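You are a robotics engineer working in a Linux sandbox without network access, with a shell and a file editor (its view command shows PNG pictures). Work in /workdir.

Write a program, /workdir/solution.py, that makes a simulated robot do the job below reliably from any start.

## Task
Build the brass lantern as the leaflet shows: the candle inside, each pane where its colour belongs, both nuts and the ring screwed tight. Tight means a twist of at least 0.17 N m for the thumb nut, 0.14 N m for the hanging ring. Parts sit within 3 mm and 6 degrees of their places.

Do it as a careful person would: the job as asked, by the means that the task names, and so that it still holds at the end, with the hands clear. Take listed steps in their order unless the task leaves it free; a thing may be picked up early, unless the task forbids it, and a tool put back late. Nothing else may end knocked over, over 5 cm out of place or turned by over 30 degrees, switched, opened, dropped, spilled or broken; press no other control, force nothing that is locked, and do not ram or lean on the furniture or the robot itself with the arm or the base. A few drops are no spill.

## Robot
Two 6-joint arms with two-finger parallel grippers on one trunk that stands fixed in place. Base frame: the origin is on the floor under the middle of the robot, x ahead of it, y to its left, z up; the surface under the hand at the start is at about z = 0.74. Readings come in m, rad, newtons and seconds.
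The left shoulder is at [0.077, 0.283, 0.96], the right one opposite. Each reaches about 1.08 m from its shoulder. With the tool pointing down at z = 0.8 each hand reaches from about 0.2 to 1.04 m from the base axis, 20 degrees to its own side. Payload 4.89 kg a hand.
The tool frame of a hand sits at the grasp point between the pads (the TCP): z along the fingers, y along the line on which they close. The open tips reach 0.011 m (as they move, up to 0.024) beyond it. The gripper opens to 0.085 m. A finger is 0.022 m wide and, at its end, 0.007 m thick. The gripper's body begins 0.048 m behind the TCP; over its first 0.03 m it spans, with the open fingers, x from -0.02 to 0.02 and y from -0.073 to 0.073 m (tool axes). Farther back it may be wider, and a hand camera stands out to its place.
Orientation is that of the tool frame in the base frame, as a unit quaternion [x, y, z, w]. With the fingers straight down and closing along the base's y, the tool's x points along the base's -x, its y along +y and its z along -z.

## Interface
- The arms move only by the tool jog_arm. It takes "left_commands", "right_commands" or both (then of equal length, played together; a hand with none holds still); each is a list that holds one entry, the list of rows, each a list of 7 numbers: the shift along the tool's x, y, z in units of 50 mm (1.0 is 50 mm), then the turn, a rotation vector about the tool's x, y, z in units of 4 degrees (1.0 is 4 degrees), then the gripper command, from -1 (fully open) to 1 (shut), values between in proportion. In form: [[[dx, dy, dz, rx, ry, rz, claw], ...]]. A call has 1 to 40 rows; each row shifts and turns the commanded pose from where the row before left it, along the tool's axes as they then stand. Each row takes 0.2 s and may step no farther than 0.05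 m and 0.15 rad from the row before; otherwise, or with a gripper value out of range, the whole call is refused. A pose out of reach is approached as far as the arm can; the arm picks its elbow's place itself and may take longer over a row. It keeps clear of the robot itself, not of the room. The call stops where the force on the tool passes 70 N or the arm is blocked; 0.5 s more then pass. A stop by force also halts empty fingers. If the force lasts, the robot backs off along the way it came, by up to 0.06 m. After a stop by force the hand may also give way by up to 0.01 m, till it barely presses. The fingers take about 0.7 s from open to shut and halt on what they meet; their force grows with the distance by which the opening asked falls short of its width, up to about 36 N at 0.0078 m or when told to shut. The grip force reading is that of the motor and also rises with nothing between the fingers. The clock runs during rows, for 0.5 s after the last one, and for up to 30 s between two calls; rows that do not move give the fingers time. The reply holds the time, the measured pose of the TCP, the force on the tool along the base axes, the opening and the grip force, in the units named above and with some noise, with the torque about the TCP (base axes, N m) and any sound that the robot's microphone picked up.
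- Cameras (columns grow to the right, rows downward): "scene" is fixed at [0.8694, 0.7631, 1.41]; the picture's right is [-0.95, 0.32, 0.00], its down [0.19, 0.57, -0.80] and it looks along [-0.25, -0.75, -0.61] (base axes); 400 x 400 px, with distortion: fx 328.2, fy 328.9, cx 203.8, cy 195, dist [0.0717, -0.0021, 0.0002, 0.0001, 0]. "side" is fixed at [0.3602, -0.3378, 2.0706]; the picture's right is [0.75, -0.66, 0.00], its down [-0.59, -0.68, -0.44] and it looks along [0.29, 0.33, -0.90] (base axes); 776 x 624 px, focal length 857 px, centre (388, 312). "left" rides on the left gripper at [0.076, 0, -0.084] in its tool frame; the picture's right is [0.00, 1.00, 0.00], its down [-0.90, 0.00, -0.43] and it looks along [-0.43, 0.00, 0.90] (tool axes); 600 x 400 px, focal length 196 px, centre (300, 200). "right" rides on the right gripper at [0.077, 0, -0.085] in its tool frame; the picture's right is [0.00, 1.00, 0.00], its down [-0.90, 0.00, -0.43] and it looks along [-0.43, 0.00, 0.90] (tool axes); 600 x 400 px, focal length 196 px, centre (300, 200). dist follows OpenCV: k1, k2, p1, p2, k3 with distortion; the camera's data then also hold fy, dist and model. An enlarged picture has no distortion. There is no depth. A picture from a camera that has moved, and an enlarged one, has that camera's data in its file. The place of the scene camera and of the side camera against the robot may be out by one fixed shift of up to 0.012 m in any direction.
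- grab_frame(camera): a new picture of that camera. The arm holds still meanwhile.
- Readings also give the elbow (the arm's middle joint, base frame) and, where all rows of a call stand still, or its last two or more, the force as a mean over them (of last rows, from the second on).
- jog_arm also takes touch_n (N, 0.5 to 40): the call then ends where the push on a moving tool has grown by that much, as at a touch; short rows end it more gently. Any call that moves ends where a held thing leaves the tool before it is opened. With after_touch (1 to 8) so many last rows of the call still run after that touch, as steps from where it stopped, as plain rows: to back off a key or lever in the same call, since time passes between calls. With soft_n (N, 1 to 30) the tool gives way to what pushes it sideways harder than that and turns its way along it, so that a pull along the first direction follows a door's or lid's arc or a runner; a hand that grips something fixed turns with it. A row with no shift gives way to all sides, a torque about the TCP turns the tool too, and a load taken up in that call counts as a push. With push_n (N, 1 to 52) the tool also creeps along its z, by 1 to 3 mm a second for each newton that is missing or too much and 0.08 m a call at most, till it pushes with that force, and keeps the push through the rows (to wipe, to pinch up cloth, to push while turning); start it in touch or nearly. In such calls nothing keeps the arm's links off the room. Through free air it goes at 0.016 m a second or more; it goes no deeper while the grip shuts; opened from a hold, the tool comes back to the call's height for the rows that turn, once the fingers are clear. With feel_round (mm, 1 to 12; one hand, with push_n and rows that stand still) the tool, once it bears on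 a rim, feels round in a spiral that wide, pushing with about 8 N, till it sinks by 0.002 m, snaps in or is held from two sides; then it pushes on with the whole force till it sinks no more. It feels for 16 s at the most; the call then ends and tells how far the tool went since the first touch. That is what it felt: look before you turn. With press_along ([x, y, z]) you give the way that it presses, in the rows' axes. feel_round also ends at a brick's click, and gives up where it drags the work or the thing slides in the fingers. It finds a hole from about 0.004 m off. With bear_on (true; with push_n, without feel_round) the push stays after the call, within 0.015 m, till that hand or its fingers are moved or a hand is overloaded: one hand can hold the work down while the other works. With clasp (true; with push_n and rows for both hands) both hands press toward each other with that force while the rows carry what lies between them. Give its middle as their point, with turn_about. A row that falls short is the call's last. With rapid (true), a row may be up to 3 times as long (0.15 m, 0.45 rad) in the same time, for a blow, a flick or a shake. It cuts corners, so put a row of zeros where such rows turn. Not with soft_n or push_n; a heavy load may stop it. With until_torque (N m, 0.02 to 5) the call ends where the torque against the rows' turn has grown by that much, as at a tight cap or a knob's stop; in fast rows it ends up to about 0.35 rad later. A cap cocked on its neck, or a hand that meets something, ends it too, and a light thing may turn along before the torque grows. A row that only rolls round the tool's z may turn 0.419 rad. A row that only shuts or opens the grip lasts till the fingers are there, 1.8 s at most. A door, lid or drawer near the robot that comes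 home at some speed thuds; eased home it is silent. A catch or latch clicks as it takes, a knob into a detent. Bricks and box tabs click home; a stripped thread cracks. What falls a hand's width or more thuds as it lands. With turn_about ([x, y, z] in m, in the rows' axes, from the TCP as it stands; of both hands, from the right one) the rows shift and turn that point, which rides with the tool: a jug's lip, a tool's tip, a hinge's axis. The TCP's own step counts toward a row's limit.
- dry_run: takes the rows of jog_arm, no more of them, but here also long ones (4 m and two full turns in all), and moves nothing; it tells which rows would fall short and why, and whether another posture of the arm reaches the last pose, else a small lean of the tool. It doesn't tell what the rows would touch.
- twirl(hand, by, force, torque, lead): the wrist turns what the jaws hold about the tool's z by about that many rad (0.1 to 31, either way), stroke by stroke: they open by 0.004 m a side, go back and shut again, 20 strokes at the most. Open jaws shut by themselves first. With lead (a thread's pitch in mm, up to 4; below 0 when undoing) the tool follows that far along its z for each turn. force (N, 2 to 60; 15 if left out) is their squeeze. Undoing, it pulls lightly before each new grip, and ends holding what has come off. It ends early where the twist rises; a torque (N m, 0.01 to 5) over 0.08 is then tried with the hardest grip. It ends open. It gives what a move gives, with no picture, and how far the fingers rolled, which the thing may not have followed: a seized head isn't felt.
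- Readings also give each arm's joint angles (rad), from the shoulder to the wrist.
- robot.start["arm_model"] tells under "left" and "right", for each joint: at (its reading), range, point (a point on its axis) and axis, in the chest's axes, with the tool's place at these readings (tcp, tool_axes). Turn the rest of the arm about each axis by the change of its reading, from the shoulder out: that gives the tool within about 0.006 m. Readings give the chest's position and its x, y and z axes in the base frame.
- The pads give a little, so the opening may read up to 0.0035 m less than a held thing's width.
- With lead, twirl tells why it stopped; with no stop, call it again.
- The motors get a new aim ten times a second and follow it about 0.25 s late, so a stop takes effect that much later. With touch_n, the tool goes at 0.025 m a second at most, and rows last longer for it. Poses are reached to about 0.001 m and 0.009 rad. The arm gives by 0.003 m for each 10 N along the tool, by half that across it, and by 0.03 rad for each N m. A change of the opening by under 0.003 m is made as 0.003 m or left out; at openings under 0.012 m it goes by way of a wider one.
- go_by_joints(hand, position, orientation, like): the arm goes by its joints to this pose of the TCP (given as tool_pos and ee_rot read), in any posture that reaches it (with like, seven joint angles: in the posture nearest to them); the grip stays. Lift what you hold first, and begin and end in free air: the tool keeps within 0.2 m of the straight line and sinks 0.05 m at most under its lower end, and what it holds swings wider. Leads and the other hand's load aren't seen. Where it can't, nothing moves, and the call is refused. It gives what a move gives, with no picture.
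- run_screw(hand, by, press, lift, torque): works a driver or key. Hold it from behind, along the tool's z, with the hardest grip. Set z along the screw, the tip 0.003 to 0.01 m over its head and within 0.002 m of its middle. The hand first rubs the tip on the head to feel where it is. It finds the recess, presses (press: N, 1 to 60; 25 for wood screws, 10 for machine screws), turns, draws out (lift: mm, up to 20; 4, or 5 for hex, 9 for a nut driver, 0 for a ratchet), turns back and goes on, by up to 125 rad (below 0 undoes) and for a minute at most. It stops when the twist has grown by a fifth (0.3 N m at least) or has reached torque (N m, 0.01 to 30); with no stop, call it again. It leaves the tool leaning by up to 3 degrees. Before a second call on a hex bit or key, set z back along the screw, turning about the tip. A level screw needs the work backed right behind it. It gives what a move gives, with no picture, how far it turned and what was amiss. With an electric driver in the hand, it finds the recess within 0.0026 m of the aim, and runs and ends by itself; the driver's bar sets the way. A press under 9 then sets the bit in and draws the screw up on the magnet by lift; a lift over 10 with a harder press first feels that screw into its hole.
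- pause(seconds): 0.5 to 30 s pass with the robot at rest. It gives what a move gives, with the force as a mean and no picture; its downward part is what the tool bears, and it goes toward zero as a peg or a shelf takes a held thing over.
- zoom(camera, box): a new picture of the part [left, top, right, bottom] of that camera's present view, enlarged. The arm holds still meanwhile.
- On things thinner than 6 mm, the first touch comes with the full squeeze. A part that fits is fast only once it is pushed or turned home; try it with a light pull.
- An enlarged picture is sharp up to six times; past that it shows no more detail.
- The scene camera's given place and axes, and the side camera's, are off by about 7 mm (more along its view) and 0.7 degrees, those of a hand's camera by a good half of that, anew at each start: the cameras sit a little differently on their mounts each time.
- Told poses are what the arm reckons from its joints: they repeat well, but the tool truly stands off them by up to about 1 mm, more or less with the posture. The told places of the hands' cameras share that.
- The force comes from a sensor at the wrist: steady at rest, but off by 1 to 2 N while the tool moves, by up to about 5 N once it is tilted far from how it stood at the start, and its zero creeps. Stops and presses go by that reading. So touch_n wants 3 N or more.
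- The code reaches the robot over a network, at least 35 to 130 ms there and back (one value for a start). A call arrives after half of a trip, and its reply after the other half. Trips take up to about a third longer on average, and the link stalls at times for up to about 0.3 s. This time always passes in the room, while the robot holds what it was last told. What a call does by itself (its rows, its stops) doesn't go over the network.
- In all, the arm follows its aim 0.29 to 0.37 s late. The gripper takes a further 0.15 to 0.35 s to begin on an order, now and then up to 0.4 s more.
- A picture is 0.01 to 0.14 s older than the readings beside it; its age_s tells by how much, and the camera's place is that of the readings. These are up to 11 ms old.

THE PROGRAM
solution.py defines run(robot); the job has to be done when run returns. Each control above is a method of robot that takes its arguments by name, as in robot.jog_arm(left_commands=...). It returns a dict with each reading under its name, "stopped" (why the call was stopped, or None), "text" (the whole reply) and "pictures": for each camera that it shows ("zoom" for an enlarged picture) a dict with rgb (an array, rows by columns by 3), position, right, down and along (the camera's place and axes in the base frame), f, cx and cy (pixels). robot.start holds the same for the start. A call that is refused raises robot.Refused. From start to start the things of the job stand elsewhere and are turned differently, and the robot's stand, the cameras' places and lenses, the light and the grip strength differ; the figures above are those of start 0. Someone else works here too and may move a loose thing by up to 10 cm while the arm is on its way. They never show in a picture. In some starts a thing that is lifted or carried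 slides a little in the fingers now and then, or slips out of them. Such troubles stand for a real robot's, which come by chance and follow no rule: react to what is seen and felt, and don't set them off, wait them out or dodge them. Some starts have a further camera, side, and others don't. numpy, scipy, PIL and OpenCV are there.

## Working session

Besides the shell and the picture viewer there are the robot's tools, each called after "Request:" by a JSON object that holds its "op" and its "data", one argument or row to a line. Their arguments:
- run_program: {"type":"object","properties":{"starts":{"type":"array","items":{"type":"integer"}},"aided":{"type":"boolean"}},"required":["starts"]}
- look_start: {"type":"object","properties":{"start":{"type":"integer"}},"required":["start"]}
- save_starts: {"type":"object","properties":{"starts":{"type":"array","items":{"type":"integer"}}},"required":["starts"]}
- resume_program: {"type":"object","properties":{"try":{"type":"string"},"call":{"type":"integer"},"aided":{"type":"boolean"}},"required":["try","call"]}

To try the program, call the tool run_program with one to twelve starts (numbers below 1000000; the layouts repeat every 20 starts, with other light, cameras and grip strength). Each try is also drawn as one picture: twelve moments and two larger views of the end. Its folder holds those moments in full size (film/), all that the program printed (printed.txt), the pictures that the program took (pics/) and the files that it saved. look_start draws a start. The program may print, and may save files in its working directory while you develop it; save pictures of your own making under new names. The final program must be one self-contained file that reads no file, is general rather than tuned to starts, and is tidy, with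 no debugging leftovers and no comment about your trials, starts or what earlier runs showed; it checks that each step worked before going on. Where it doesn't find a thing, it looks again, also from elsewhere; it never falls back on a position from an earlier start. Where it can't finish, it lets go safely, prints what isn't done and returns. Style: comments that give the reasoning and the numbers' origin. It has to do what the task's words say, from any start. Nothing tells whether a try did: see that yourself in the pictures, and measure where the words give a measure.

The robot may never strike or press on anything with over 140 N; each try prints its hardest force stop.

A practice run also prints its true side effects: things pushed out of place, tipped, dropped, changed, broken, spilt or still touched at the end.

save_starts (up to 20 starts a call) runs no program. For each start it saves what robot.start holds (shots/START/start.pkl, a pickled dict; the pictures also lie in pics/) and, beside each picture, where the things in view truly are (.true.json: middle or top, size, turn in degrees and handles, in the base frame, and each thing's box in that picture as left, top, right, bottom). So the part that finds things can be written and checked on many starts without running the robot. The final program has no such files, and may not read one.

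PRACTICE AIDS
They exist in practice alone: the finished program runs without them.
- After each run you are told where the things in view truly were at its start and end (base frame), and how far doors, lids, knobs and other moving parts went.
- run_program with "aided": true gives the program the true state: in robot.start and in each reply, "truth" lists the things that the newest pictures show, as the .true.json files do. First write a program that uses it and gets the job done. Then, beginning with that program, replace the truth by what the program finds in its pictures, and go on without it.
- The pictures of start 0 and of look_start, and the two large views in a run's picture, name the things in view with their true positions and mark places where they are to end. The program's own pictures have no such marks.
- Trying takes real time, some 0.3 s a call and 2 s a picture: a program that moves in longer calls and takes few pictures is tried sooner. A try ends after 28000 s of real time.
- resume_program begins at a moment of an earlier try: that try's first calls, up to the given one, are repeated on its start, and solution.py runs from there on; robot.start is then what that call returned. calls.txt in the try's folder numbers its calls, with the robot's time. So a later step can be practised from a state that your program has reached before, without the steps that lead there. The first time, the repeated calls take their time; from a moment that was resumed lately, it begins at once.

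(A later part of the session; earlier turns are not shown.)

```bash
cd /workdir; cat src/d_hand.py; cat src/b_parts.py
```

```text
# ---------------------------------------------------------------- the arms

DOWN = pose(rotvec=(0, np.pi, 0))
FULL_OPEN = 0.085
STRETCH = 0.81      # of the 0.817 m that upper arm and forearm span when straight
ROLL = 2.8          # the last joint ends at 3.05 rad
CRUISE = 1.06       # with the TCP this high, the fingers and what they hold clear the lantern by 4 cm
NO_WAY = 100.0      # the cost of what can't be done


class Trouble(Exception):
    """A step did not work."""


def hanging(p, yaw=0.0, lean=0.0):
    """The fingers pointing down, leaning about the line on which they close. At yaw 0 the camera
    is on the robot's side."""
    return flat(*p, yaw) @ DOWN @ pose(rotvec=(0, lean, 0))


def raised(T, by):
    return shifted(T, by * UP)


def backed(T, by):
    """The tool drawn back along its fingers."""
    return T @ pose((0, 0, -by))


def squeeze(gap):
    """The cost of passing a thing this closely: none at 15 mm, 1 at 10 mm, 4 at 5 mm. Places are
    known to 2 mm, so less is no way."""
    return max(0.03 / gap - 2, 0) if gap > 0.002 else NO_WAY


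class Arm:
    """What an arm can reach and the room that it needs. The lengths are those of the robot's arm model."""

    def __init__(self, side):
        self.side = side
        self.sign = 1 if side == "left" else -1
        self.base = np.array([0.06, 0.42 * self.sign, 0.96])    # where the first two axes meet
        self.barred = []    # poses on the way to which the hand has met something

    def joints(self, T):
        """For this pose of the tool: the three joints of the wrist, from the hand back, seen from the base."""
        wrist = T[:3, 3] - 0.242 * T[:3, 2] - self.base
        bearing = np.arctan2(wrist[1], wrist[0]) + self.sign * np.arcsin(min(0.134 / norm(wrist[:2]), 1))
        across = np.array([-np.sin(bearing), np.cos(bearing), 0])
        knee = wrist - 0.1 * unit(np.cross(T[:3, 2], across))
        return wrist, knee, knee + self.sign * 0.134 * across

    def posture(self, T):
        """The arm's bearing, the span of upper arm and forearm, and the last joint's angle."""
        wrist, knee, span = self.joints(T)
        x, y, _ = (knee - wrist) @ T[:3, :3]
        return np.arctan2(span[1], span[0]), norm(span), np.arctan2(y, x)

    def strain(self, T):
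        """The cost of a pose: about 1 each for full stretch, a wrist near its end, and 10 cm on the
        other arm's side, where the trunk leaves it little room; 3 for a pose like a barred one."""
        _, span, roll = self.posture(T)
        beyond = -self.sign * T[1, 3]
        if not 0.33 < span <= STRETCH or abs(roll) > ROLL or beyond > 0.22:
            return NO_WAY
        barred = sum(norm(T - U) < 0.1 for U in self.barred)
        return max(span - 0.77, 0) / 0.03 + (roll / 2.4) ** 2 + max(beyond, 0) / 0.1 + 3 * barred

    def drawn_in(self, T):
        """The pose, brought as much nearer to the shoulder as reach asks."""
        while self.posture(T)[1] > STRETCH:
            T = shifted(T, 0.003 * unit((self.base - T[:3, 3]) * [1, 1, 0]))
        return T

    def way_up(self, T, step=0.04):
        """Poses from T up to cruising height, as straight as reach allows."""
        rise = CRUISE - T[2, 3]
        steps = int(np.ceil(rise / step))
        return [T] + [self.drawn_in(raised(T, rise * (i + 1) / steps)) for i in range(steps)]

    def clearance(self, T, width, points):
        """The least gap between these points and the gripper, its camera, the wrist and the forearm
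        (rods of 45 mm radius), at T and on the way down to it."""
        gripper, gaps = Shape(gripper_shape(width).solids + CAMERA_BOX), [0.05]
        around = points[np.linalg.norm((points - T[:3, 3])[:, :2], axis=1) < 0.2]
        for U in self.way_up(T, 0.01):
            around = around[around[:, 2] > U[2, 3] - 0.05]
            near = apply(inv(U), around)
            near = near[(np.abs(near - [0.02, 0, -0.1]) < [0.11, 0.1, 0.15]).all(1)]
            if len(near):
                gaps.append(gripper.distance(near).min())
        wrist, knee, span = self.joints(T)
        along = (0.425 ** 2 - 0.392 ** 2 + norm(span) ** 2) / (2 * norm(span))
        elbow = along * unit(span) + np.sqrt(0.425 ** 2 - along ** 2) * unit(np.cross(np.cross(span, UP), span))
        for a, b in ((wrist, knee), (knee, span), (span, elbow)):
            away = points - self.base - a
            foot = np.clip(away @ (b - a) / norm(b - a) ** 2, 0, 1)[:, None] * (b - a)
            gaps.append(np.linalg.norm(away - foot, axis=1).min(initial=1) - 0.045)
        return min(gaps)

    def easiest(self, poses, width, rise, points):
        """Of these poses, from each of which the tool has to go straight up by `rise`, the one that
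        costs least, as (cost, index)."""
        best = (NO_WAY, 0)
        for cost, i in sorted((max(self.strain(T), self.strain(raised(T, rise))), i) for i, T in enumerate(poses)):
            if cost >= best[0]:
                break
            best = min(best, (cost + squeeze(self.clearance(poses[i], width, points)), i))
        return best

    def between(self, A, B, step):
        """Poses from A to B. Lean and yaw change evenly, the yaw the way round that the wrist allows."""
        ends = []
        for T in (A, B):
            axis = np.cross(-UP, T[:3, 2])
            lean = unit(axis) * np.arctan2(norm(axis), -T[2, 2])
            bearing, _, roll = self.posture(T)
            yaw = bearing + roll + wrap(yaw_of(pose(rotvec=-lean) @ T @ DOWN) - bearing - roll)
            ends.append(np.r_[T[:3, 3], lean, yaw])
        change = ends[1] - ends[0]
        n = int(np.ceil(max(norm(change[:3]) / step, (norm(change[3:6]) + abs(change[6])) / 0.14, 1e-6)))
        states = [ends[0] + change * (i + 1) / n for i in range(n)]
        return [pose(s[:3], s[3:6]) @ flat(0, 0, 0, s[6]) @ DOWN for s in states]


class Hand(Arm):
    """An arm's motions, its fingers and its camera."""

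    def __init__(self, robot, side):
        super().__init__(side)
        self.robot = robot
        self.mount = told_mount(side)
        self.claw = -1.0
        self.thing = None       # what the fingers hold
        self.held = None        # its pose in the tool frame
        self.note(robot.start)
        self.aim = self.pose    # the commanded pose, from which rows count

    def note(self, reply):
        self.pose = pose(reply[self.side + "_tool_pos"], Rotation.from_quat(reply[self.side + "_ee_rot"]).as_rotvec())
        self.width = reply[self.side + "_gripper_width"]
        self.twist = reply[self.side + "_torque"][2]
        return reply

    def play(self, poses, **options):
        """Runs through the poses, one a row. Tells why it stopped, or None."""
        for done in range(0, len(poses), 40):
            chain = [self.aim] + poses[done:done + 40]
            steps = [inv(A) @ B for A, B in zip(chain, chain[1:])]
            rows = [[*np.r_[S[:3, 3] / 0.05, np.degrees(rotvec(S)) / 4].round(6).tolist(), self.claw] for S in steps]
            reply = self.note(self.robot.jog_arm(**{self.side + "_commands": [rows]}, **options))
            stopped = reply["stopped"] or ("out of reach" if "short by" in reply["text"] else None)
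            self.aim = self.pose if stopped else chain[-1]
            if self.thing and (self.width < 0.001 or "left the tool" in (stopped or "")):
                lost, self.thing = self.thing, None
                raise Trouble(f"the {lost} slipped out of the {self.side} hand")
            if stopped:
                return stopped
        return None

    def move(self, *goals, step=0.048, rest=2, **options):
        """Goes through the goals and rests for some rows, since the arm follows its aim late."""
        poses = [self.aim]
        for goal in goals:
            poses += self.between(poses[-1], goal, step)
        return self.play(poses[1:] + poses[-1:] * rest, **options)

    def go(self, *goals, **options):
        """A move through free air, which must not be stopped."""
        stopped = self.move(*goals, **options)
        if stopped:
            raise Trouble(f"the {self.side} hand was stopped: {stopped}")

    def creep(self, *goals):
        """A slow move close to things, which ends at the first touch."""
        if self.move(*goals, step=0.005, touch_n=4):
            self.barred.append(goals[-1])
            raise Trouble(f"the {self.side} hand met something on its way")

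    def travel(self, goal):
        """Up to cruising height, across, and down to the goal."""
        self.go(*self.way_up(self.aim)[1:], *self.way_up(goal)[::-1])

    def rise(self):
        self.go(*self.way_up(self.aim))

    def park(self):
        """Out of the other arm's way, over the near edge of the table."""
        place = hanging((0.45, 0.52 * self.sign, CRUISE))
        if norm((place - self.aim)[:3, 3]) > 0.02:
            self.travel(place)

    def open(self, width):
        claw = float(np.clip(1 - 2 * width / FULL_OPEN, -1, 1))
        if claw != self.claw:
            self.claw = claw
            self.play([self.aim])

    def shut(self, width):
        """Closes on something that should be this wide. The pads give by up to 3.5 mm."""
        self.open(0.0)
        if not max(width - 0.005, 0.001) < self.width < width + 0.003:
            raise Trouble(f"the {self.side} hand closed to {self.width / MM:.1f} mm instead of {width / MM:.0f} mm")

    def let_go(self, width):
        self.thing = None
        self.open(width)

    def look(self, points=None):
        """A picture, enlarged so that these points just fit in (it is sharp up to six times)."""
        if points is None:
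            picture = self.robot.grab_frame(camera=self.side)["pictures"][self.side]
        else:
            p = apply(inv(self.aim @ self.mount), points)
            uv = 196 * p[:, :2] / np.maximum(p[:, 2:], 0.02) + [300, 200]
            low, high = uv.min(0) - 8, uv.max(0) + 8
            half = np.clip(np.ceil(((high - low) / [6, 4]).max()), 17, 100) * np.array([3, 2])
            middle = np.clip(np.rint((low + high) / 2), half, [600, 400] - half)
            box = [int(c) for c in (*(middle - half), *(middle + half))]
            picture = self.robot.zoom(camera=self.side, box=box)["pictures"]["zoom"]
        view = View(picture, self)
        self.trim(view.tool)
        return view

    def trim(self, measured):
        """Keeps the aim true to where the free tool comes to rest. The arm ends each move some 0.4 mm
        off, now this way, now that, so half of the difference is taken as lasting."""
        off = inv(self.aim) @ measured
        self.aim = self.aim @ pose(off[:3, 3] / 2, rotvec(off) / 2)


# ---------------------------------------------------------------- the parts
# Sizes in mm, measured in enlarged pictures. Each origin is the middle of the underside.

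TABLE = 0.74
DECK = 24 * MM          # the frame's floor, on which the panes and the candle stand
EAVES = 134 * MM        # the top of the posts and brackets, on which the roof lies
STUD_OUT = 80 * MM      # the two studs stand this far out on the frame's x axis
SLOT_OUT = 50.25 * MM   # the middle of the grooves, from the frame's axis
RACK_FLOOR = 8 * MM
ROOF_KNOB = 74 * MM     # the top of the roof's knob, on which the ring ends
EAR = 3.2 * MM          # thickness of the roof's ears, on which the nuts end


def hexagon(apothem):
    return polygon(apothem / np.cos(np.pi / 6), 6)


def circle(radius, z, at=(0, 0), n=16):
    return np.c_[polygon(radius, n) + at, np.full(n, z)]


def frame_shape():
    solids = [prism(hexagon(67.4), 0, 8), prism(hexagon(60.4), 8, 24), cylinder(21, 24, 36)]
    # A post is a core with two lips on either side; the groove between them is 5.3 wide.
    half = turned([[54.8, -24.6], [45.7, -24.6]], 30)
    core = np.vstack([hexagon(54.8)[0], half, (half * [1, -1])[::-1]])
    lips = [turned(rectangle(a, a + 1.9, -24.6, -20.6), 30) for a in (45.7, 52.9)]
    for k in range(0, 360, 60):
        solids += [prism(turned(o, k), 24, 133.6) for o in [core] + lips + [o * [1, -1] for o in lips]]
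    for k in (0, 180):
        at = turned([80, 0], k)
        solids += [prism(turned(rectangle(61.5, 88, -6.9, 6.9), k), 130, 134),
                   cylinder(3, 134, 147.2, at, 12), cylinder(3, 147.2, 148, at, 12, 2.2)]
    return Shape(solids, [(circle(19, 36, n=24), UP)])


def roof_solids(z):
    """The roof, with its underside at this height."""
    solids = [prism(hexagon(58.8), z, z + 3.2), cylinder(12, z + 53.4, z + 74), cylinder(3, z + 74, z + 82, n=12)]
    solids += [prism(turned(rectangle(60, 91, -10.7, 10.7), k), z, z + 3.2) for k in (0, 180)]
    dome = [(56.2, z + 3.2), (50.2, z + 16.7), (38.1, z + 34.5), (14, z + 55.4)]
    return solids + [prism(polygon(r0, 6), z0, z1, polygon(r1, 6)) for (r0, z0), (r1, z1) in zip(dome, dome[1:])]


def ring_shape():
    """A round boss under a twelve-sided hoop that stands in the xz plane."""
    tube = polygon(3.05, 6)

    def section(k):
        out, a = 15.1 + tube[:, 0], k * np.pi / 6
        return np.c_[out * np.cos(a), tube[:, 1], 29.15 + out * np.sin(a)]

    return Shape([cylinder(13, 0, 9.3)] + [Solid(section(k), section(k + 1)) for k in range(12)],
                 [(circle(3.5, 0), -UP)])


def pane_shape():
    glass = rectangle(-20.5, 20.5, 3.5, 104.5)
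    return Shape([prism(rectangle(-24, 24, -2, 2), 0, 108)],
                 [(np.c_[glass[:, 0], np.full(4, 2 * s), glass[:, 1]], (0, s, 0)) for s in (1, -1)])


FRAME = frame_shape()
ROOF = Shape(roof_solids(0), [(circle(3.6, 3.2, (x, 0)), UP) for x in (80, -80)])
ROOFED_FRAME = Shape(FRAME.solids + roof_solids(EAVES / MM))
RING = ring_shape()
PANE = pane_shape()
CANDLE = Shape([cylinder(17, 0, 69.6, n=32)])
NUT = Shape([cylinder(9, 0, 14.3), cylinder(12.3, 14.3, 26.5),
             prism(polygon(12.1, 10), 26.5, 30, polygon(5, 10), drawn=False)])
RACK = Shape([prism(rectangle(-110, 110, -30, 30), 0, 26)])


def lying(middle, height, tilt=90):
    """A part on its side, its x axis level, with this point of its z axis (mm) at this height."""
    return pose((0, 0, height * MM), (np.radians(tilt), 0, 0)) @ pose((0, 0, -middle * MM))


class Kind:
    """A sort of thing. All lengths are given in mm.
    period:    it looks the same after a turn of so many degrees (15 stands for round)
    rests:     the ways it can rest on the table, each with two heights at which its outline is telling
    grip:      upright: its width between the fingers, and the height to which the tips go down
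    side_grip: lying: its width, where along it the pads go, and the tips' height for a second hand
    entry:     how high over its place it first meets the groove, cup or stud
    thread:    how high it stands on its stud before it is screwed down
    clear:     the opening at which the fingers can turn round it
    tight:     the twist that the task asks for (N m)"""

    def __init__(self, name, shape, period, rests, grip=(), side_grip=(), entry=0, thread=0, clear=0, tight=0):
        self.name, self.shape, self.rests, self.tight = name, shape, rests, tight
        self.period, self.round = np.radians(period), period == 15
        self.grip, self.side_grip = np.array(grip) * MM, np.array(side_grip) * MM
        self.entry, self.thread, self.clear = entry * MM, thread * MM, clear * MM
        self.turns = [flat(0, 0, 0, a) for a in np.radians(np.arange(0, 360, period))]


UPRIGHT = np.eye(4)
END_OVER_END = pose(2 * PANE.middle, (np.pi, 0, 0))     # a pane's two ends are alike
frame = Kind("frame", FRAME, 180, [(UPRIGHT, (12, 132))])
roofed_frame = Kind("frame", ROOFED_FRAME, 180, [(UPRIGHT, (12, 136))])
rack = Kind("rack", RACK, 180, [(UPRIGHT, (8, 20))])
roof = Kind("roof", ROOF, 180, [(UPRIGHT, (2, 30))], (24, 58), entry=14)
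candle = Kind("candle", CANDLE, 15, [(UPRIGHT, (12, 58)), (lying(35, 17), (12, 22))], (34, 50), (34, 20, 50), entry=12)
pane = Kind("pane", PANE, 180, [], (4, 84), (48, 35, 84), entry=109.6)
nut = Kind("nut", NUT, 15, [(UPRIGHT, (12, 20)), (lying(15, 12), (8, 16))], (24, 12), (18, 2, 16),
           entry=10.8, thread=5.5, clear=36, tight=0.17)
# The ring lies on the rim of its boss and the far side of its hoop.
ring = Kind("ring", RING, 180, [(UPRIGHT, (5, 30)), (lying(24, 8, 105.6), (7, 12))], (5.3, 13), (26, 2, 24),
            entry=8, thread=4, clear=46, tight=0.14)


class Thing:
    def __init__(self, kind, T, colour=None):
        self.kind, self.pose, self.colour = kind, T, colour

    def __str__(self):
        return f"{self.colour} {self.kind.name}" if self.colour else self.kind.name

    @property
    def middle(self):
        return apply(self.pose, self.kind.shape.middle)

    @property
    def corners(self):
        return apply(self.pose, self.kind.shape.corners)

    @property
    def upright(self):
        return self.pose[2, 2] > 0.75

    @property
    def prone(self):
        """Lying, and not on one of a pane's long edges."""
        return not self.upright and abs(self.pose[2, 1]) > abs(self.pose[2, 0])

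    @property
    def width(self):
        """Between the fingers that take it as it rests."""
        return (self.kind.side_grip if self.prone else self.kind.grip)[0]


def outlines(things):
    """The things in the form in which the picture routines take what may hide an edge."""
    return [(t.kind.shape, t.pose) for t in things]


# ---------------------------------------------------------------- the gripper, in the tool frame

def fingertip(width):
    """How far the tips stand beyond the TCP: they swing on links of 57 mm."""
    swing = np.arcsin(np.clip((width / MM / 2 - 5.5) / 57.15, -1, 1))
    return (24 - 57.15 * (1 - np.cos(swing))) * MM


@lru_cache
def gripper_shape(width, margin=0.0):
    """Fingers, links and body at this opening, each grown by the margin (mm)."""
    half, tip, m = width / MM / 2, fingertip(width) / MM, margin
    solids = [cylinder(38 + m, -240, -48 + m, n=12),
              prism(rectangle(-60 - m, -30, -25, 25), -130, -70 + m)]
    for side in ([1, 1], [1, -1]):
        def slab(x, y0, y1):
            return rectangle(-x - m, x + m, y0 - m, y1 + m) * side
        knuckle = slab(14, half + 1, half + 32)
        solids += [prism(slab(11, half, half + 13), tip - 37.5, tip + m, slab(11, half, half + 7.5)),
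                   prism(knuckle, tip - 52, tip - 36 + m, slab(14, half + 1, half + 16)),
                   prism(slab(14, 20, 63.5 + 0.23 * half), -78, tip - 52, knuckle),
                   prism(slab(20, 6, 20), -78, tip - 37 + m, slab(20, half + 1, half + 14))]
    return Shape(solids)


CAMERA_BOX = [prism(rectangle(62, 103, -16, 16), -116, -73), prism(rectangle(30, 62, -8, 8), -125, -95)]
```

```bash
cd /workdir; grep -n -v "^TWIST\|^    \[" runs/018_start135/log.txt | tail -60 | cut -c1-220; grep "^TWIST" runs/018_start135/log.txt | awk '{printf "%s ",$2} END{print ""}' | fold -w 200
```

```text
379:LOCATE 115_locate_roof roof q 0.98  moved [ 0.4  -0.29 -0.  ] [-0.   -0.    0.08]
387:SIDE 116_side_frame frame q 0.89  moved [ 0.44  0.3  -0.3 ] [-0.01 -0.02 -0.13]
388:HELD 117_held_roof roof q 0.87 [0.92, 0.83] moved [ 0.3  -0.21 -0.53] [0.01 0.2  0.02]
389:MISS [ 0.35 -0.03 -0.69] [0.07 0.21 0.06]
392:TOUCH 0.2
395:SIDE 119_side_frame frame q 0.85  moved [ 0.48  0.34 -0.15] [-0.01 -0.02 -0.12]
396:SEEN 120_seen_roof roof q 0.81  moved [0.24 0.12 0.07] [-0.  0. -0.]
397:PLAN nut 1 0.5 left
401:LOCATE 121_locate_nut nut q 0.86  moved [ 0.8  -1.16 -0.  ] [-0.  0. -0.]
404:TROUBLE the left hand closed to 0.0 mm instead of 24 mm
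421:LANTERN 0.8879994400823433 [-0.05  0.69 -0.  ] [ 0.   -0.   -0.21]
422:SPOT 0.75 [ 0.75 -0.15] [('rack', 1, 0.93)]
423:SPOT 0.65 [0.74 0.32] [('rack', 1, 0.93)]
424:SPOT 0.89 [0.57 0.39] [('nut', 1, 0.89), ('nut', 0, 0.52), ('ring', 1, 0.25), ('ring', 0, 0.18)]
425:SPOT 0.88 [0.59 0.25] [('nut', 1, 0.87), ('nut', 0, 0.23), ('ring', 1, 0.38), ('ring', 0, 0.1)]
426:SPOT 0.77 [ 0.59 -0.04] [('ring', 1, 0.14), ('ring', 0, 0.66)]
427:FOUND frame [592.92 124.14]; candle [592.92 124.14]; red pane [564.2  165.38]; red pane [621.64  82.91]; green pane [542.85 119.89]; green pane [642.99 128.4 ]; blue pane [614.27 169.63]; blue pane [571.57  78.65]; r
428:PLAN nut 0 0.4 left
431:LOCATE 130_locate_nut nut q 0.83  moved [ 1.62 -1.11 -0.  ] [ 0.  0. -0.]
439:OWN 131_own_frame frame q 0.94  moved [-0.47 -1.5   0.  ] [ 0.   -0.   -0.31]
440:SIDE 132_side_frame frame q 0.9  moved [ 0.68  0.22 -0.41] [ 0.04 -0.    0.1 ]
441:HELD 133_held_nut nut q 0.72 [0.67, 0.8] moved [ 0.79 -0.    0.02] [-0.   -0.29 -0.  ]
442:MISS [ 0.07 -0.56 -0.39] [ 0.04 -0.3   0.43]
445:TOUCH 6.4
448:SIDE 135_side_frame frame q 0.9  moved [ 0.61  0.24 -0.37] [0.03 0.01 0.13]
449:SEEN 136_seen_nut nut q 0.74  moved [-0.11 -0.04  0.44] [-0.  0. -0.]
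452:LOCATE 137_locate_frame frame q 0.92  moved [ 0.42 -0.01  0.  ] [ 0.   -0.    0.15]
578:TROUBLE the nut turns without getting tight
594:LANTERN 0.8884731375477831 [-0.27  0.98 -0.  ] [ 0.   -0.    0.18]
595:SPOT 0.75 [ 0.75 -0.15] [('rack', 1, 0.93)]
596:SPOT 0.65 [0.74 0.32] [('rack', 1, 0.92)]
597:SPOT 0.88 [0.59 0.26] [('nut', 1, 0.87), ('nut', 0, 0.36), ('ring', 1, 0.28), ('ring', 0, 0.06)]
598:SPOT 0.76 [ 0.6  -0.03] [('ring', 1, 0.08), ('ring', 0, 0.6)]
599:FOUND frame [593.47 123.87]; candle [593.47 123.87]; red pane [564.74 165.09]; red pane [622.21  82.64]; green pane [543.4 119.6]; green pane [643.54 128.14]; blue pane [614.81 169.36]; blue pane [572.14  78.37]; nut
602:LOCATE 146_locate_frame frame q 0.92  moved [-0.04 -1.33  0.  ] [ 0.   -0.   -0.17]
849:TROUBLE the nut turns without getting tight
865:LANTERN 0.8669540273830885 [-0.37  1.02 -0.  ] [ 0.    0.   -0.05]
866:SPOT 0.77 [ 0.75 -0.15] [('rack', 1, 0.95)]
867:SPOT 0.67 [0.74 0.32] [('rack', 1, 0.93)]
868:SPOT 0.89 [0.59 0.25] [('nut', 1, 0.84), ('nut', 0, 0.45), ('ring', 1, 0.15), ('ring', 0, 0.11)]
869:SPOT 0.79 [ 0.59 -0.04] [('ring', 0, 0.68)]
870:FOUND frame [593.82 123.49]; candle [593.82 123.49]; red pane [565.24 164.82]; red pane [622.4   82.15]; green pane [543.73 119.41]; green pane [643.9  127.57]; blue pane [615.33 168.9 ]; blue pane [572.31  78.07]; n
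873:LOCATE 155_locate_frame frame q 0.93  moved [ 0.21 -1.2   0.  ] [ 0.   -0.   -0.13]
1120:TROUBLE the nut turns without getting tight
1136:LANTERN 0.8713444053486762 [0.17 0.7  0.  ] [ 0.   -0.    0.31]
1137:SPOT 0.72 [ 0.75 -0.15] [('rack', 1, 0.95)]
1138:SPOT 0.63 [0.74 0.32] [('rack', 1, 0.94)]
1139:SPOT 0.92 [0.59 0.25] [('nut', 1, 0.84), ('nut', 0, 0.49), ('ring', 1, 0.24), ('ring', 0, 0.14)]
1140:SPOT 0.78 [ 0.6  -0.03] [('ring', 1, 0.26), ('ring', 0, 0.71)]
1141:FOUND frame [594.28 123.91]; candle [594.28 123.91]; red pane [565.58 165.15]; red pane [622.99  82.67]; green pane [544.21 119.67]; green pane [644.36 128.15]; blue pane [615.65 169.39]; blue pane [572.92  78.43]; 
1144:LOCATE 164_locate_frame frame q 0.92  moved [-0.24 -1.41  0.  ] [ 0.   -0.   -0.43]
1391:TROUBLE the nut turns without getting tight
1407:LANTERN 0.8950712894826607 [-0.21  0.45 -0.  ] [ 0.  -0.   0.1]
1408:SPOT 0.75 [ 0.75 -0.15] [('rack', 1, 0.95)]
1409:SPOT 0.64 [0.74 0.32] [('rack', 1, 0.95)]
1410:SPOT 0.78 [ 0.6  -0.03] [('nut', 1, 0.38), ('nut', 0, 0.32), ('ring', 1, 0.07), ('ring', 0, 0.72)]
1411:SPOT 0.71 [0.59 0.26] [('nut', 1, 0.92), ('nut', 0, 0.35)]
1412:FOUND frame [595.28 123.55]; candle [595.28 123.55]; red pane [566.81 164.96]; red pane [623.74  82.14]; green pane [545.18 119.61]; green pane [645.37 127.49]; blue pane [616.91 168.9 ]; blue pane [573.64  78.19]; 
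1415:LOCATE 173_locate_frame frame q 0.93  moved [-0.15 -0.96  0.  ] [ 0.   -0.   -0.04]
1519:GUARD
0.02 0.03 0.11 0.14 0.17 0.18 0.18 0.16 0.11 0.15 0.19 0.18 0.14 0.14 0.17 0.21 0.18 0.12 0.15 0.18 0.17 0.15 0.11 0.15 0.2 0.19 0.13 0.13 0.17 0.19 0.16 0.12 0.13 0.18 0.2 0.11 0.16 0.19 0.18 0.15 0.
13 0.18 0.19 0.18 0.13 0.11 0.16 0.2 0.18 0.16 0.12 0.18 0.21 0.18 0.14 0.14 0.16 0.19 0.17 0.11 0.17 0.18 0.16 0.14 0.14 0.17 0.21 0.18 0.11 0.15 0.18 0.17 0.16 0.13 0.16 0.2 0.18 0.13 0.13 0.18 0.18
 0.16 0.11 0.16 0.17 0.18 0.15 0.11 0.17 0.21 0.17 0.12 0.15 0.18 0.17 0.15 0.1 0.14 0.2 0.15 0.12 0.13 0.15 0.18 0.14 0.1 0.15 0.15 0.15 0.13 0.12 0.18 0.19 0.16 0.1 0.13 0.17 0.16 0.12 0.17 0.19 0.1
4 0.11 0.08 0.18 0.16 0.15 0.08 0.16 0.18 0.18 0.14 0.12 0.16 0.19 0.16 0.11 0.16 0.19 0.15 0.16 0.13 0.16 0.19 0.15 0.13 0.15 0.19 0.17 0.16 0.12 0.16 0.19 0.16 0.13 0.14 0.19 0.18 0.15 0.12 0.16 0.2
1 0.17 0.12 0.13 0.18 0.17 0.06 0.13 0.14 0.19 0.09 0.08 0.14 0.2 0.17 0.13 0.13 0.15 0.19 0.14 0.09 0.09 0.2 0.18 0.14 0.13 0.18 0.21 0.16 0.11 0.15 0.21 0.17 0.16 0.13 0.17 0.19 0.16 0.1 0.14 0.19 0
.18 0.15 0.11 0.17 0.2 0.16 0.13 0.15 0.17 0.17 0.14 0.12 0.17 0.19 0.17 0.13 0.13 0.18 0.16 0.14 0.12 0.14 0.18 0.17 0.12 0.13 0.18 0.18 0.15 0.12 0.16 0.2 0.16 0.14 0.17 0.2 0.16 0.09 0.16 0.18 0.18
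 0.14 0.12 0.17 0.22 0.16 0.09 0.15 0.19 0.17 0.14 0.11 0.15 0.21 0.16 0.13 0.13 0.18 0.18 0.14 0.11 0.17 0.19 0.16 0.12 0.13 0.18 0.18 0.15 0.12 0.15 0.2 0.16 0.12 0.14 0.19 0.18 0.15 0.11 0.16 0.2 0
.16 0.12 0.18 0.2 0.17 0.13 0.15 0.17 0.17 0.16 0.09 0.11 0.17 0.16 0.12 0.13 0.16 0.19 0.17 0.1 0.13 0.18 0.18 0.12 0.12 0.17 0.18 0.15 0.11 0.15 0.2 0.17 0.15 0.13 0.16 0.21 0.16 0.1 0.13 0.2 0.17 0
.15 0.08 0.17 0.22 0.16 0.09 0.14 0.17 0.18 0.09 0.09 0.15 0.21 0.14 0.05 0.12 0.18 0.14 0.13 0.11 0.12 0.2 0.14 0.08 0.14 0.16 0.17 0.13 0.12 0.17 0.21 0.14 0.09 0.17 0.17 0.16 0.1 0.15 0.18 0.17 0.1
3 0.12 0.17 0.18 0.15 0.09 0.14 0.16 0.16 0.12 0.12 0.16 0.18 0.14 0.09 0.14 0.18 0.17 0.12 0.11 0.15 0.17 0.15 0.1 0.14 0.18 0.16 0.11 0.13 0.17 0.18 0.14 0.07 0.14 0.18 0.15 0.11 0.11 0.15 0.21 0.15
 0.08 0.18 0.18 0.15 0.1 0.17 0.18 0.18 0.13 0.1 0.12 0.22 0.15 0.07 0.1 0.19 0.17 0.14 0.11 0.16 0.19 0.09 0.07 0.14 0.17 0.17 0.15 0.12 0.17 0.21 0.16 0.1 0.14 0.2 0.16 0.15 0.11 0.17 0.22 0.16 0.11
 0.12 0.18 0.17 0.14 0.05 0.15 0.2 0.15 0.1 
```

```bash
cd /workdir; for s in 120 124 127 129 131 136 138; do echo "== $s"; grep -n "TROUBLE" runs/018_start$s/log.txt | cut -c1-160;  grep "^TWIST\|^SEEN" runs/018_start$s/log.txt | awk '/^TWIST/{printf "%s ",$2} /^SEEN/{if($3=="nut"||$3=="ring")printf "| "} END{print ""}' | fold -w 200; done
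```

```text
== 120
445:TROUBLE the ring slipped out of the left hand
| 0.01 0.03 0.15 0.21 0.26 0.33 0.28 | | 0.0 -0.02 0.1 0.15 0.22 0.27 0.33 | | 0.04 0.03 0.16 0.16 0.24 0.27 0.26 | 
== 124
113:TROUBLE the red pane is not seen in its place
152:TROUBLE the red pane is not where it was
213:TROUBLE the red pane is not seen in its place
252:TROUBLE the red pane is not where it was
| 0.06 0.04 0.03 0.15 0.16 0.24 0.31 0.35 | | 0.02 0.03 0.13 0.18 0.22 0.26 0.31 | | 0.02 0.01 0.18 0.25 0.25 0.26 | 
== 127
| 0.04 0.05 0.05 0.06 0.04 0.13 0.18 0.19 0.25 0.25 0.25 | | 0.02 0.03 0.1 0.15 0.16 0.17 0.2 0.24 0.25 0.19 0.24 | | 0.04 0.05 0.05 0.04 0.2 0.24 0.25 | 
== 129
| 0.01 0.04 0.12 0.17 0.21 0.29 0.3 0.33 | | 0.02 0.03 0.15 0.18 0.28 0.3 0.33 | | 0.03 0.01 0.23 0.22 0.71 | 
== 131
| 0.02 0.03 0.12 0.16 0.21 0.27 0.22 0.23 | | 0.02 0.02 0.1 0.17 0.16 0.28 0.28 0.24 | | 0.03 0.03 0.22 0.27 0.25 | 
== 136
287:TROUBLE the nut slipped out of the right hand
| 0.03 0.03 0.13 0.12 0.16 0.2 0.23 0.27 0.32 | | 0.03 0.02 0.1 0.14 0.17 0.22 0.25 0.3 | | 0.02 0.02 0.17 0.21 0.23 0.4 | 
== 138
| 0.02 0.02 0.09 0.16 0.2 0.25 0.31 0.21 0.31 | | 0.03 0.03 0.15 0.21 0.27 0.31 0.34 | | 0.05 0.05 0.06 0.04 0.04 0.21 0.24 0.27 | 
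```

```bash
cd /workdir; sed -n 450,520p runs/018_start135/log.txt | cut -c1-260; cat runs/018_start135/printed.txt | tail -5; grep -n "open\|grip\|finger" runs/018_start135/calls.txt | head -3; sed -n 225,235p runs/018_start135/calls.txt | cut -c1-200
```

```text
    [383] jog_arm r 13  t=792.9 p=[ 449.6 -520.9 1060.2] F=[0.7 1.2 0.3] T=[-0.18  0.12  0.  ] w=85.3 q7=-0.595
    [384] jog_arm l 11  t=795.7 p=[601.2  44.3 968.6] F=[0.4 0.3 0.9] T=[0.   0.05 0.02] w=36.0 q7=-0.047
LOCATE 137_locate_frame frame q 0.92  moved [ 0.42 -0.01  0.  ] [ 0.   -0.    0.15]
    [386] jog_arm l 21  t=801.4 p=[601.3  44.4 968.5] F=[0.5 0.2 0.2] T=[-0.01  0.08  0.01] w=36.0 q7=2.574
    [387] jog_arm l 14 {'touch_n': 4} t=804.9 p=[601.5  44.  917.6] F=[0.5 0.5 0.5] T=[-0.04  0.07  0.01] w=36.0 q7=2.574
    [388] jog_arm l 1  t=806.1 p=[601.   43.6 917.7] F=[ 0.6 -0.3  0.5] T=[0.02 0.17 0.03] w=24.8 q7=2.576
    [389] jog_arm l 1  t=807.0 p=[600.9  43.5 917.8] F=[ 0.6 -0.2  2.9] T=[0.06 0.14 0.03] w=24.8 q7=2.506
TWIST 0.02 59.69
    [390] jog_arm l 1  t=807.9 p=[600.8  43.5 917.8] F=[0.  0.9 3.9] T=[-0.02  0.12  0.04] w=24.8 q7=2.44
TWIST 0.03 59.19
    [391] jog_arm l 20 {'until_torque': 0.1} t=812.5 p=[601.4  44.4 916.7] F=[2.4 3.  1.4] T=[-0.02  0.12  0.03] w=24.8 q7=-2.656
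    [392] jog_arm l 1  t=813.8 p=[600.8  43.6 916.6] F=[0.6 0.1 0. ] T=[0.02 0.09 0.  ] w=35.6 q7=-2.656
    [393] jog_arm l 19  t=818.3 p=[601.1  43.9 917.6] F=[0.7 0.3 0.3] T=[-0.02  0.11  0.02] w=35.6 q7=2.318
    [394] jog_arm l 1  t=819.5 p=[600.8  43.7 917.5] F=[-0.3  0.1  0.6] T=[-0.06  0.13  0.01] w=24.8 q7=2.316
    [395] jog_arm l 19 {'until_torque': 0.1} t=824.0 p=[601.5  44.4 916.9] F=[1.4 3.6 0.9] T=[-0.08  0.06  0.03] w=24.8 q7=-2.658
    [396] jog_arm l 1  t=825.3 p=[601.5  44.4 916.9] F=[0.2 0.5 0.5] T=[-0.05  0.03  0.01] w=36.0 q7=-2.658
    [397] jog_arm l 19  t=829.7 p=[601.1  44.1 918.2] F=[0.8 0.4 0.6] T=[-0.03  0.1   0.01] w=36.0 q7=2.32
    [398] jog_arm l 1  t=831.0 p=[600.8  44.  918.2] F=[-0.9 -0.8  0.6] T=[-0.01  0.09 -0.01] w=24.8 q7=2.32
    [399] jog_arm l 19 {'until_torque': 0.1} t=835.9 p=[601.4  44.5 917.5] F=[ 0.8 -0.5  0. ] T=[0.   0.05 0.03] w=24.8 q7=-2.66
    [400] jog_arm l 1  t=837.1 p=[601.4  44.6 917.5] F=[0.5 0.  0.1] T=[0.01 0.06 0.01] w=36.0 q7=-2.66
    [401] jog_arm l 19  t=841.6 p=[601.5  44.2 918.5] F=[0.7 0.5 0.3] T=[-0.05  0.09  0.01] w=36.0 q7=2.313
    [402] jog_arm l 1  t=842.9 p=[601.1  44.1 918.6] F=[-1.3 -0.1  1.1] T=[-0.03  0.17  0.  ] w=24.8 q7=2.313
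    [403] jog_arm l 19 {'until_torque': 0.1} t=847.8 p=[600.9  44.4 917.5] F=[ 0.7 -0.2  0.8] T=[0.03 0.04 0.04] w=24.8 q7=-2.66
    [404] jog_arm l 1  t=849.0 p=[600.9  44.4 917.5] F=[ 0.5 -0.2  0.7] T=[0.05 0.06 0.01] w=36.0 q7=-2.658
    [405] jog_arm l 19  t=853.5 p=[600.9  44.5 918. ] F=[0.6 0.6 0.7] T=[-0.06  0.09  0.  ] w=36.0 q7=2.316
    [406] jog_arm l 1  t=854.8 p=[600.7  44.4 918.1] F=[0.  0.4 1.1] T=[-0.04  0.12  0.01] w=24.8 q7=2.316
    [407] jog_arm l 19 {'until_torque': 0.1} t=859.2 p=[600.7  44.4 917.3] F=[0.6 0.7 0.2] T=[-0.1   0.06  0.04] w=24.8 q7=-2.656
    [408] jog_arm l 1  t=860.5 p=[600.7  44.4 917.3] F=[0.6 0.8 0.3] T=[-0.08  0.09  0.01] w=36.0 q7=-2.656
    [409] jog_arm l 19  t=865.0 p=[600.9  44.5 918.3] F=[0.5 0.3 0.6] T=[-0.03  0.06  0.01] w=36.0 q7=2.318
    [410] jog_arm l 1  t=866.2 p=[600.8  44.5 918.4] F=[ 0.7 -0.1  0.5] T=[-0.03  0.09  0.01] w=24.8 q7=2.316
    [411] jog_arm l 19 {'until_torque': 0.1} t=870.7 p=[600.6  44.3 917.6] F=[0.5 0.8 0.4] T=[-0.06  0.06  0.03] w=24.8 q7=-2.656
    [412] jog_arm l 1  t=872.0 p=[600.6  44.3 917.5] F=[0.7 0.6 0.3] T=[-0.06  0.08  0.01] w=36.0 q7=-2.658
    [413] jog_arm l 19  t=876.4 p=[600.7  44.7 918.5] F=[0.8 0.5 0.5] T=[-0.04  0.12  0.01] w=36.0 q7=2.32
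    [414] jog_arm l 1  t=877.7 p=[600.7  44.8 918.5] F=[0.9 0.1 0.8] T=[0.   0.1  0.04] w=24.8 q7=2.321
    [415] jog_arm l 19 {'until_torque': 0.1} t=882.2 p=[600.4  44.3 917.8] F=[-3.   1.7  0.7] T=[-0.02  0.05  0.03] w=24.8 q7=-2.662
    [416] jog_arm l 1  t=883.4 p=[601.3  43.8 917.7] F=[0.8 0.5 0.5] T=[-0.04  0.11  0.01] w=36.0 q7=-2.663
    [417] jog_arm l 19  t=887.9 p=[601.   44.6 918. ] F=[1.  0.5 0.3] T=[-0.04  0.12  0.01] w=36.0 q7=2.316
    [418] jog_arm l 1  t=889.2 p=[600.8  44.5 918. ] F=[ 0.1 -0.2  0.1] T=[-0.01  0.1   0.01] w=24.8 q7=2.316
    [419] jog_arm l 19 {'until_torque': 0.1} t=892.5 p=[600.9  44.3 917.6] F=[0.9 0.7 0.6] T=[-0.08  0.08 -0.06] w=24.8 q7=-0.33 STOP stopped in row 12 (left hand): the torque grew by the amount asked; the commanded pose is now the measured one
    [420] jog_arm l 1  t=893.4 p=[600.9  44.3 917.6] F=[ 0.4 -0.2  0.4] T=[0.01 0.05 0.12] w=24.8 q7=-0.391
TWIST 0.11 21.11
    [421] jog_arm l 1  t=894.2 p=[600.9  44.3 917.5] F=[0.8 0.6 0.1] T=[-0.09  0.13  0.15] w=24.8 q7=-0.463
TWIST 0.14 20.61
    [422] jog_arm l 1  t=895.1 p=[600.9  44.3 917.5] F=[0.8 0.2 0.4] T=[-0.1   0.    0.18] w=24.8 q7=-0.529
TWIST 0.17 20.11
    [423] jog_arm l 1  t=896.0 p=[600.8  44.3 917.5] F=[0.3 0.1 1.1] T=[0.04 0.12 0.19] w=24.8 q7=-0.599
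TWIST 0.18 19.61
    [424] jog_arm l 1  t=896.8 p=[600.8  44.3 917.5] F=[0.6 0.5 0.5] T=[-0.04  0.09  0.19] w=24.8 q7=-0.668
TWIST 0.18 19.11
    [425] jog_arm l 1  t=897.7 p=[600.8  44.3 917.5] F=[0.5 0.3 0.8] T=[-0.06  0.09  0.17] w=24.8 q7=-0.74
TWIST 0.16 18.61
    [426] jog_arm l 1  t=898.5 p=[600.8  44.3 917.5] F=[0.9 0.3 0.3] T=[-0.03  0.12  0.12] w=24.8 q7=-0.812
TWIST 0.11 18.11
    [427] jog_arm l 1  t=899.4 p=[600.8  44.4 917.5] F=[0.2 0.4 0.7] T=[0.   0.02 0.16] w=24.8 q7=-0.878
TWIST 0.15 17.61
    [428] jog_arm l 1  t=900.3 p=[600.8  44.4 917.5] F=[ 0.5 -0.4  0.3] T=[0.04 0.   0.2 ] w=24.8 q7=-0.948
TWIST 0.19 17.11
    [429] jog_arm l 1  t=901.1 p=[600.8  44.4 917.5] F=[0.4 0.5 0.4] T=[-0.04  0.08  0.19] w=24.8 q7=-1.018
TWIST 0.18 16.61
    [430] jog_arm l 1  t=902.0 p=[600.8  44.4 917.5] F=[0.4 0.4 0.9] T=[-0.03  0.07  0.15] w=24.8 q7=-1.089
TWIST 0.14 16.11
    [431] jog_arm l 1  t=902.9 p=[600.8  44.4 917.5] F=[0.8 0.3 0.6] T=[-0.02  0.1   0.15] w=24.8 q7=-1.157
TWIST 0.14 15.61
    [432] jog_arm l 1  t=903.7 p=[600.8  44.5 917.5] F=[1.3 0.  0.6] T=[-0.03  0.13  0.18] w=24.8 q7=-1.23
TWIST 0.17 15.11
    [433] jog_arm l 1  t=904.6 p=[600.8  44.5 917.5] F=[1.1 0.  0.6] T=[-0.03  0.13  0.22] w=24.8 q7=-1.3
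TWIST 0.21 14.61
    [434] jog_arm l 1  t=905.5 p=[600.8  44.5 917.5] F=[ 0.4 -0.3  0.2] T=[-0.03  0.07  0.19] w=24.8 q7=-1.367
TWIST 0.18 14.11
    [435] jog_arm l 1  t=906.4 p=[600.8  44.5 917.5] F=[0.3 0.4 0.7] T=[-0.02  0.03  0.13] w=24.8 q7=-1.438
TWIST 0.12 13.61
                      ~~~~~~~~~~~~~~~~~~^^^^^^^^^^^^^^^^^^^^^^^^^^^^^^^^^^^^^^^^^^^^^^^^
  File "solution.py", line 1735, in call
    if s.n>LIMIT[0] or (r.get('time') or 0)>LIMIT[1]: log('GUARD'); raise RuntimeError('guard')
                                                                    ^^^^^^^^^^^^^^^^^^^^^^^^^^^
RuntimeError: guard
225 467.2 s jog_arm
226 471.9 s jog_arm
227 473.7 s jog_arm
228 474.9 s jog_arm
229 477.2 s jog_arm
230 477.2 s zoom
231 477.8 s zoom
232 480.7 s jog_arm
233 484.6 s jog_arm
234 488.5 s jog_arm
235 488.6 s zoom
```

```bash
cd /workdir; sed -n 60,260p runs/018_start124/log.txt | grep -v "^    \[" | cut -c1-200
```

```text
SIDE 014_side_frame frame q 0.87  moved [-0.78  0.18 -0.12] [-0.05  0.02  0.04]
SEEN 015_seen_candle candle q 0.93  moved [-0.25 -0.02  0.27] [ 0. -0.  0.]
PLAN red pane 0 1.5 left
LOCATE 016_locate_pane red pane q 0.83  moved [-0.01  0.61  0.  ] [ 0.08 -0.    0.19]
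OWN 017_own_frame frame q 0.91  moved [-0.28 -0.05  0.  ] [0.   0.   0.01]
SIDE 018_side_frame frame q 0.89  moved [-0.35  0.21 -0.16] [-0.04 -0.01  0.04]
HELD 019_held_pane pane q 0.8 [0.7, 0.88] moved [-0.69  0.    1.57] [ 0.   -0.09 -0.  ]
MISS [-0.43  0.04  1.07] [ 0.04 -0.03 -0.04]
TOUCH 0.7
SIDE 021_side_frame frame q 0.86  moved [-0.42  0.2  -0.19] [-0.04 -0.01  0.04]
SEEN 022_seen_pane pane q 0.76  moved [-0.03  0.01 -0.19] [-0. -0.  0.]
PLAN red pane 0 3.5 right
LOCATE 023_locate_pane red pane q 0.91  moved [ 0.22 -0.3   0.  ] [-0.3  -0.   -1.03]
OWN 024_own_frame frame q 0.91  moved [-0.72  0.84 -0.  ] [ 0.    0.   -0.01]
SIDE 025_side_frame frame q 0.89  moved [ 1.15 -0.81  0.05] [-0.02 -0.    0.01]
HELD 026_held_pane pane q 0.89 [0.82, 0.94] moved [-0.42 -0.    0.71] [-0.    0.02 -0.  ]
MISS [ 0.66 -0.11  0.32] [0.02 0.04 0.01]
TOUCH 0.9
SIDE 028_side_frame frame q 0.89  moved [ 1.19 -0.86  0.12] [-0.03 -0.   -0.02]
SEEN 029_seen_pane pane q 0.93  moved [-0.2  -0.02 -3.41] [-0. -0.  0.]
TROUBLE the red pane is not seen in its place
LANTERN 0.791149427856003 [ 0.72 -0.37 -0.  ] [-0.   -0.   -0.09]
SPOT 0.65 [ 0.68 -0.27] [('roof', 1, 0.88)]
SPOT 0.59 [0.81 0.34] [('rack', 1, 0.86)]
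SPOT 0.58 [ 0.85 -0.24] [('rack', 1, 0.85)]
PANE 0.78 blue
PANE 0.03 None
PANE 0.83 green
PANE 0.82 green
PANE 0.81 blue
PANE -0.17 None
FALLEN red 0.71 [ 0.84 -0.03] 0.086 0.82 red
FALLEN red 0.59 [0.85 0.  ] 0.086 0.8 red
FALLEN red 0.48 [0.82 0.  ] 0.11 0.68 red
FALLEN red 0.47 [ 0.87 -0.06] 0.05 0.62 red
FALLEN red 0.4 [ 0.88 -0.09] 0.026 0.69 red
SPOT 0.91 [0.65 0.14] [('nut', 1, 0.89), ('nut', 0, 0.49), ('ring', 1, 0.26), ('ring', 0, 0.16)]
SPOT 0.86 [0.93 0.28] [('nut', 1, 0.77), ('nut', 0, 0.41), ('ring', 1, 0.22), ('ring', 0, 0.06)]
SPOT 0.75 [0.69 0.  ] [('ring', 1, 0.15), ('ring', 0, 0.69)]
FOUND frame [819.71  24.83]; candle [819.71  24.83]; red pane [794.67  68.4 ]; roof [ 680.2  -270.81]; rack [810.52 343.22]; rack [ 851.11 -239.18]; blue pane [836.9  273.01]; green pane [784.15 413.4
PLAN red pane 0 7.8 right
LOCATE 038_locate_pane red pane q 0.03  moved [-0.56  6.78  0.23] [ 0.02 -0.02  0.68]
TROUBLE the red pane is not where it was
LANTERN 0.7862854447209275 [-0.23 -0.17 -0.  ] [0.   0.   0.19]
SPOT 0.57 [ 0.68 -0.27] [('roof', 1, 0.88)]
SPOT 0.67 [0.81 0.34] [('rack', 1, 0.89)]
SPOT 0.64 [ 0.85 -0.24] [('rack', 1, 0.9)]
PANE 0.84 blue
PANE 0.32 None
PANE 0.61 green
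PANE 0.84 green
PANE 0.76 blue
PANE -0.11 None
FALLEN red 0.67 [ 0.86 -0.03] 0.026 0.81 red
FALLEN red 0.67 [ 0.84 -0.01] 0.098 0.81 red
FALLEN red 0.65 [ 0.89 -0.05] 0.026 0.68 red
FALLEN red 0.56 [ 0.91 -0.07] 0.002 0.68 red
FALLEN red 0.53 [0.81 0.  ] 0.11 0.66 red
SPOT 0.9 [0.65 0.14] [('nut', 1, 0.87), ('nut', 0, 0.51), ('ring', 1, 0.22), ('ring', 0, 0.11)]
SPOT 0.89 [0.93 0.28] [('nut', 1, 0.85), ('nut', 0, 0.5), ('ring', 1, 0.25), ('ring', 0, 0.32)]
SPOT 0.77 [0.69 0.  ] [('ring', 1, 0.13), ('ring', 0, 0.66)]
FOUND frame [819.88  24.6 ]; candle [819.88  24.6 ]; red pane [794.7   68.08]; roof [ 680.08 -271.26]; rack [810.81 343.15]; rack [ 851.14 -239.39]; blue pane [837.2  272.95]; green pane [784.42 413.3
PLAN red pane 0 5.8 right
LOCATE 047_locate_pane red pane q 0.91  moved [-1.24 -0.13  0.01] [-0.18  0.    2.9 ]
LOCATE 048_locate_pane red pane q 0.91  moved [-0.02  1.38 -0.  ] [-0.   -0.    0.27]
OWN 049_own_frame frame q 0.91  moved [-0.72  0.55 -0.  ] [ 0.    0.   -0.01]
SIDE 050_side_frame frame q 0.89  moved [ 1.2  -1.04 -0.14] [-0.02  0.   -0.04]
HELD 051_held_pane pane q 0.9 [0.83, 0.94] moved [-0.79 -0.    1.29] [-0.   -0.13 -0.  ]
MISS [-0.11  0.27  1.62] [-0.06 -0.04 -0.1 ]
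TOUCH 0.9
SIDE 053_side_frame frame q 0.89  moved [ 1.26 -0.99 -0.02] [-0.01  0.01 -0.03]
SEEN 054_seen_pane pane q 0.92  moved [-0.08  0.02 -3.49] [-0. -0.  0.]
TROUBLE the red pane is not seen in its place
LANTERN 0.7981740814204178 [ 0.79 -0.71 -0.  ] [-0.   -0.   -0.02]
SPOT 0.63 [ 0.68 -0.27] [('roof', 1, 0.89)]
SPOT 0.66 [ 0.85 -0.24] [('rack', 1, 0.9)]
SPOT 0.63 [0.81 0.35] [('rack', 1, 0.88)]
PANE 0.82 green
PANE 0.75 blue
PANE -0.06 None
PANE 0.85 blue
PANE 0.08 None
PANE 0.82 green
FALLEN red 0.34 [0.83 0.  ] 0.11 0.83 red
FALLEN red 0.33 [ 0.86 -0.02] 0.062 0.63 red
FALLEN red 0.28 [ 0.84 -0.04] 0.05 0.56 red
FALLEN red 0.25 [ 0.87 -0.04] 0.074 0.6 red
FALLEN red 0.25 [ 0.86 -0.07] 0.002 0.71 red
SPOT 0.91 [0.65 0.14] [('nut', 1, 0.88), ('nut', 0, 0.48), ('ring', 1, 0.32), ('ring', 0, 0.07)]
SPOT 0.85 [0.93 0.28] [('nut', 1, 0.89), ('nut', 0, 0.62), ('ring', 1, 0.19), ('ring', 0, 0.18)]
SPOT 0.76 [0.69 0.  ] [('ring', 1, 0.16), ('ring', 0, 0.66)]
FOUND frame [820.04  24.67]; candle [820.04  24.67]; red pane [794.88  68.17]; roof [ 679.95 -270.5 ]; rack [ 850.54 -239.1 ]; rack [811.11 343.64]; green pane [ 831.89 -311.74]; blue pane [ 850.54 -2
PLAN red pane 0 6.5 right
LOCATE 063_locate_pane red pane q 0.34  moved [1.  8.3 0.4] [ 0.01 -0.04  0.88]
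TROUBLE the red pane is not where it was
```

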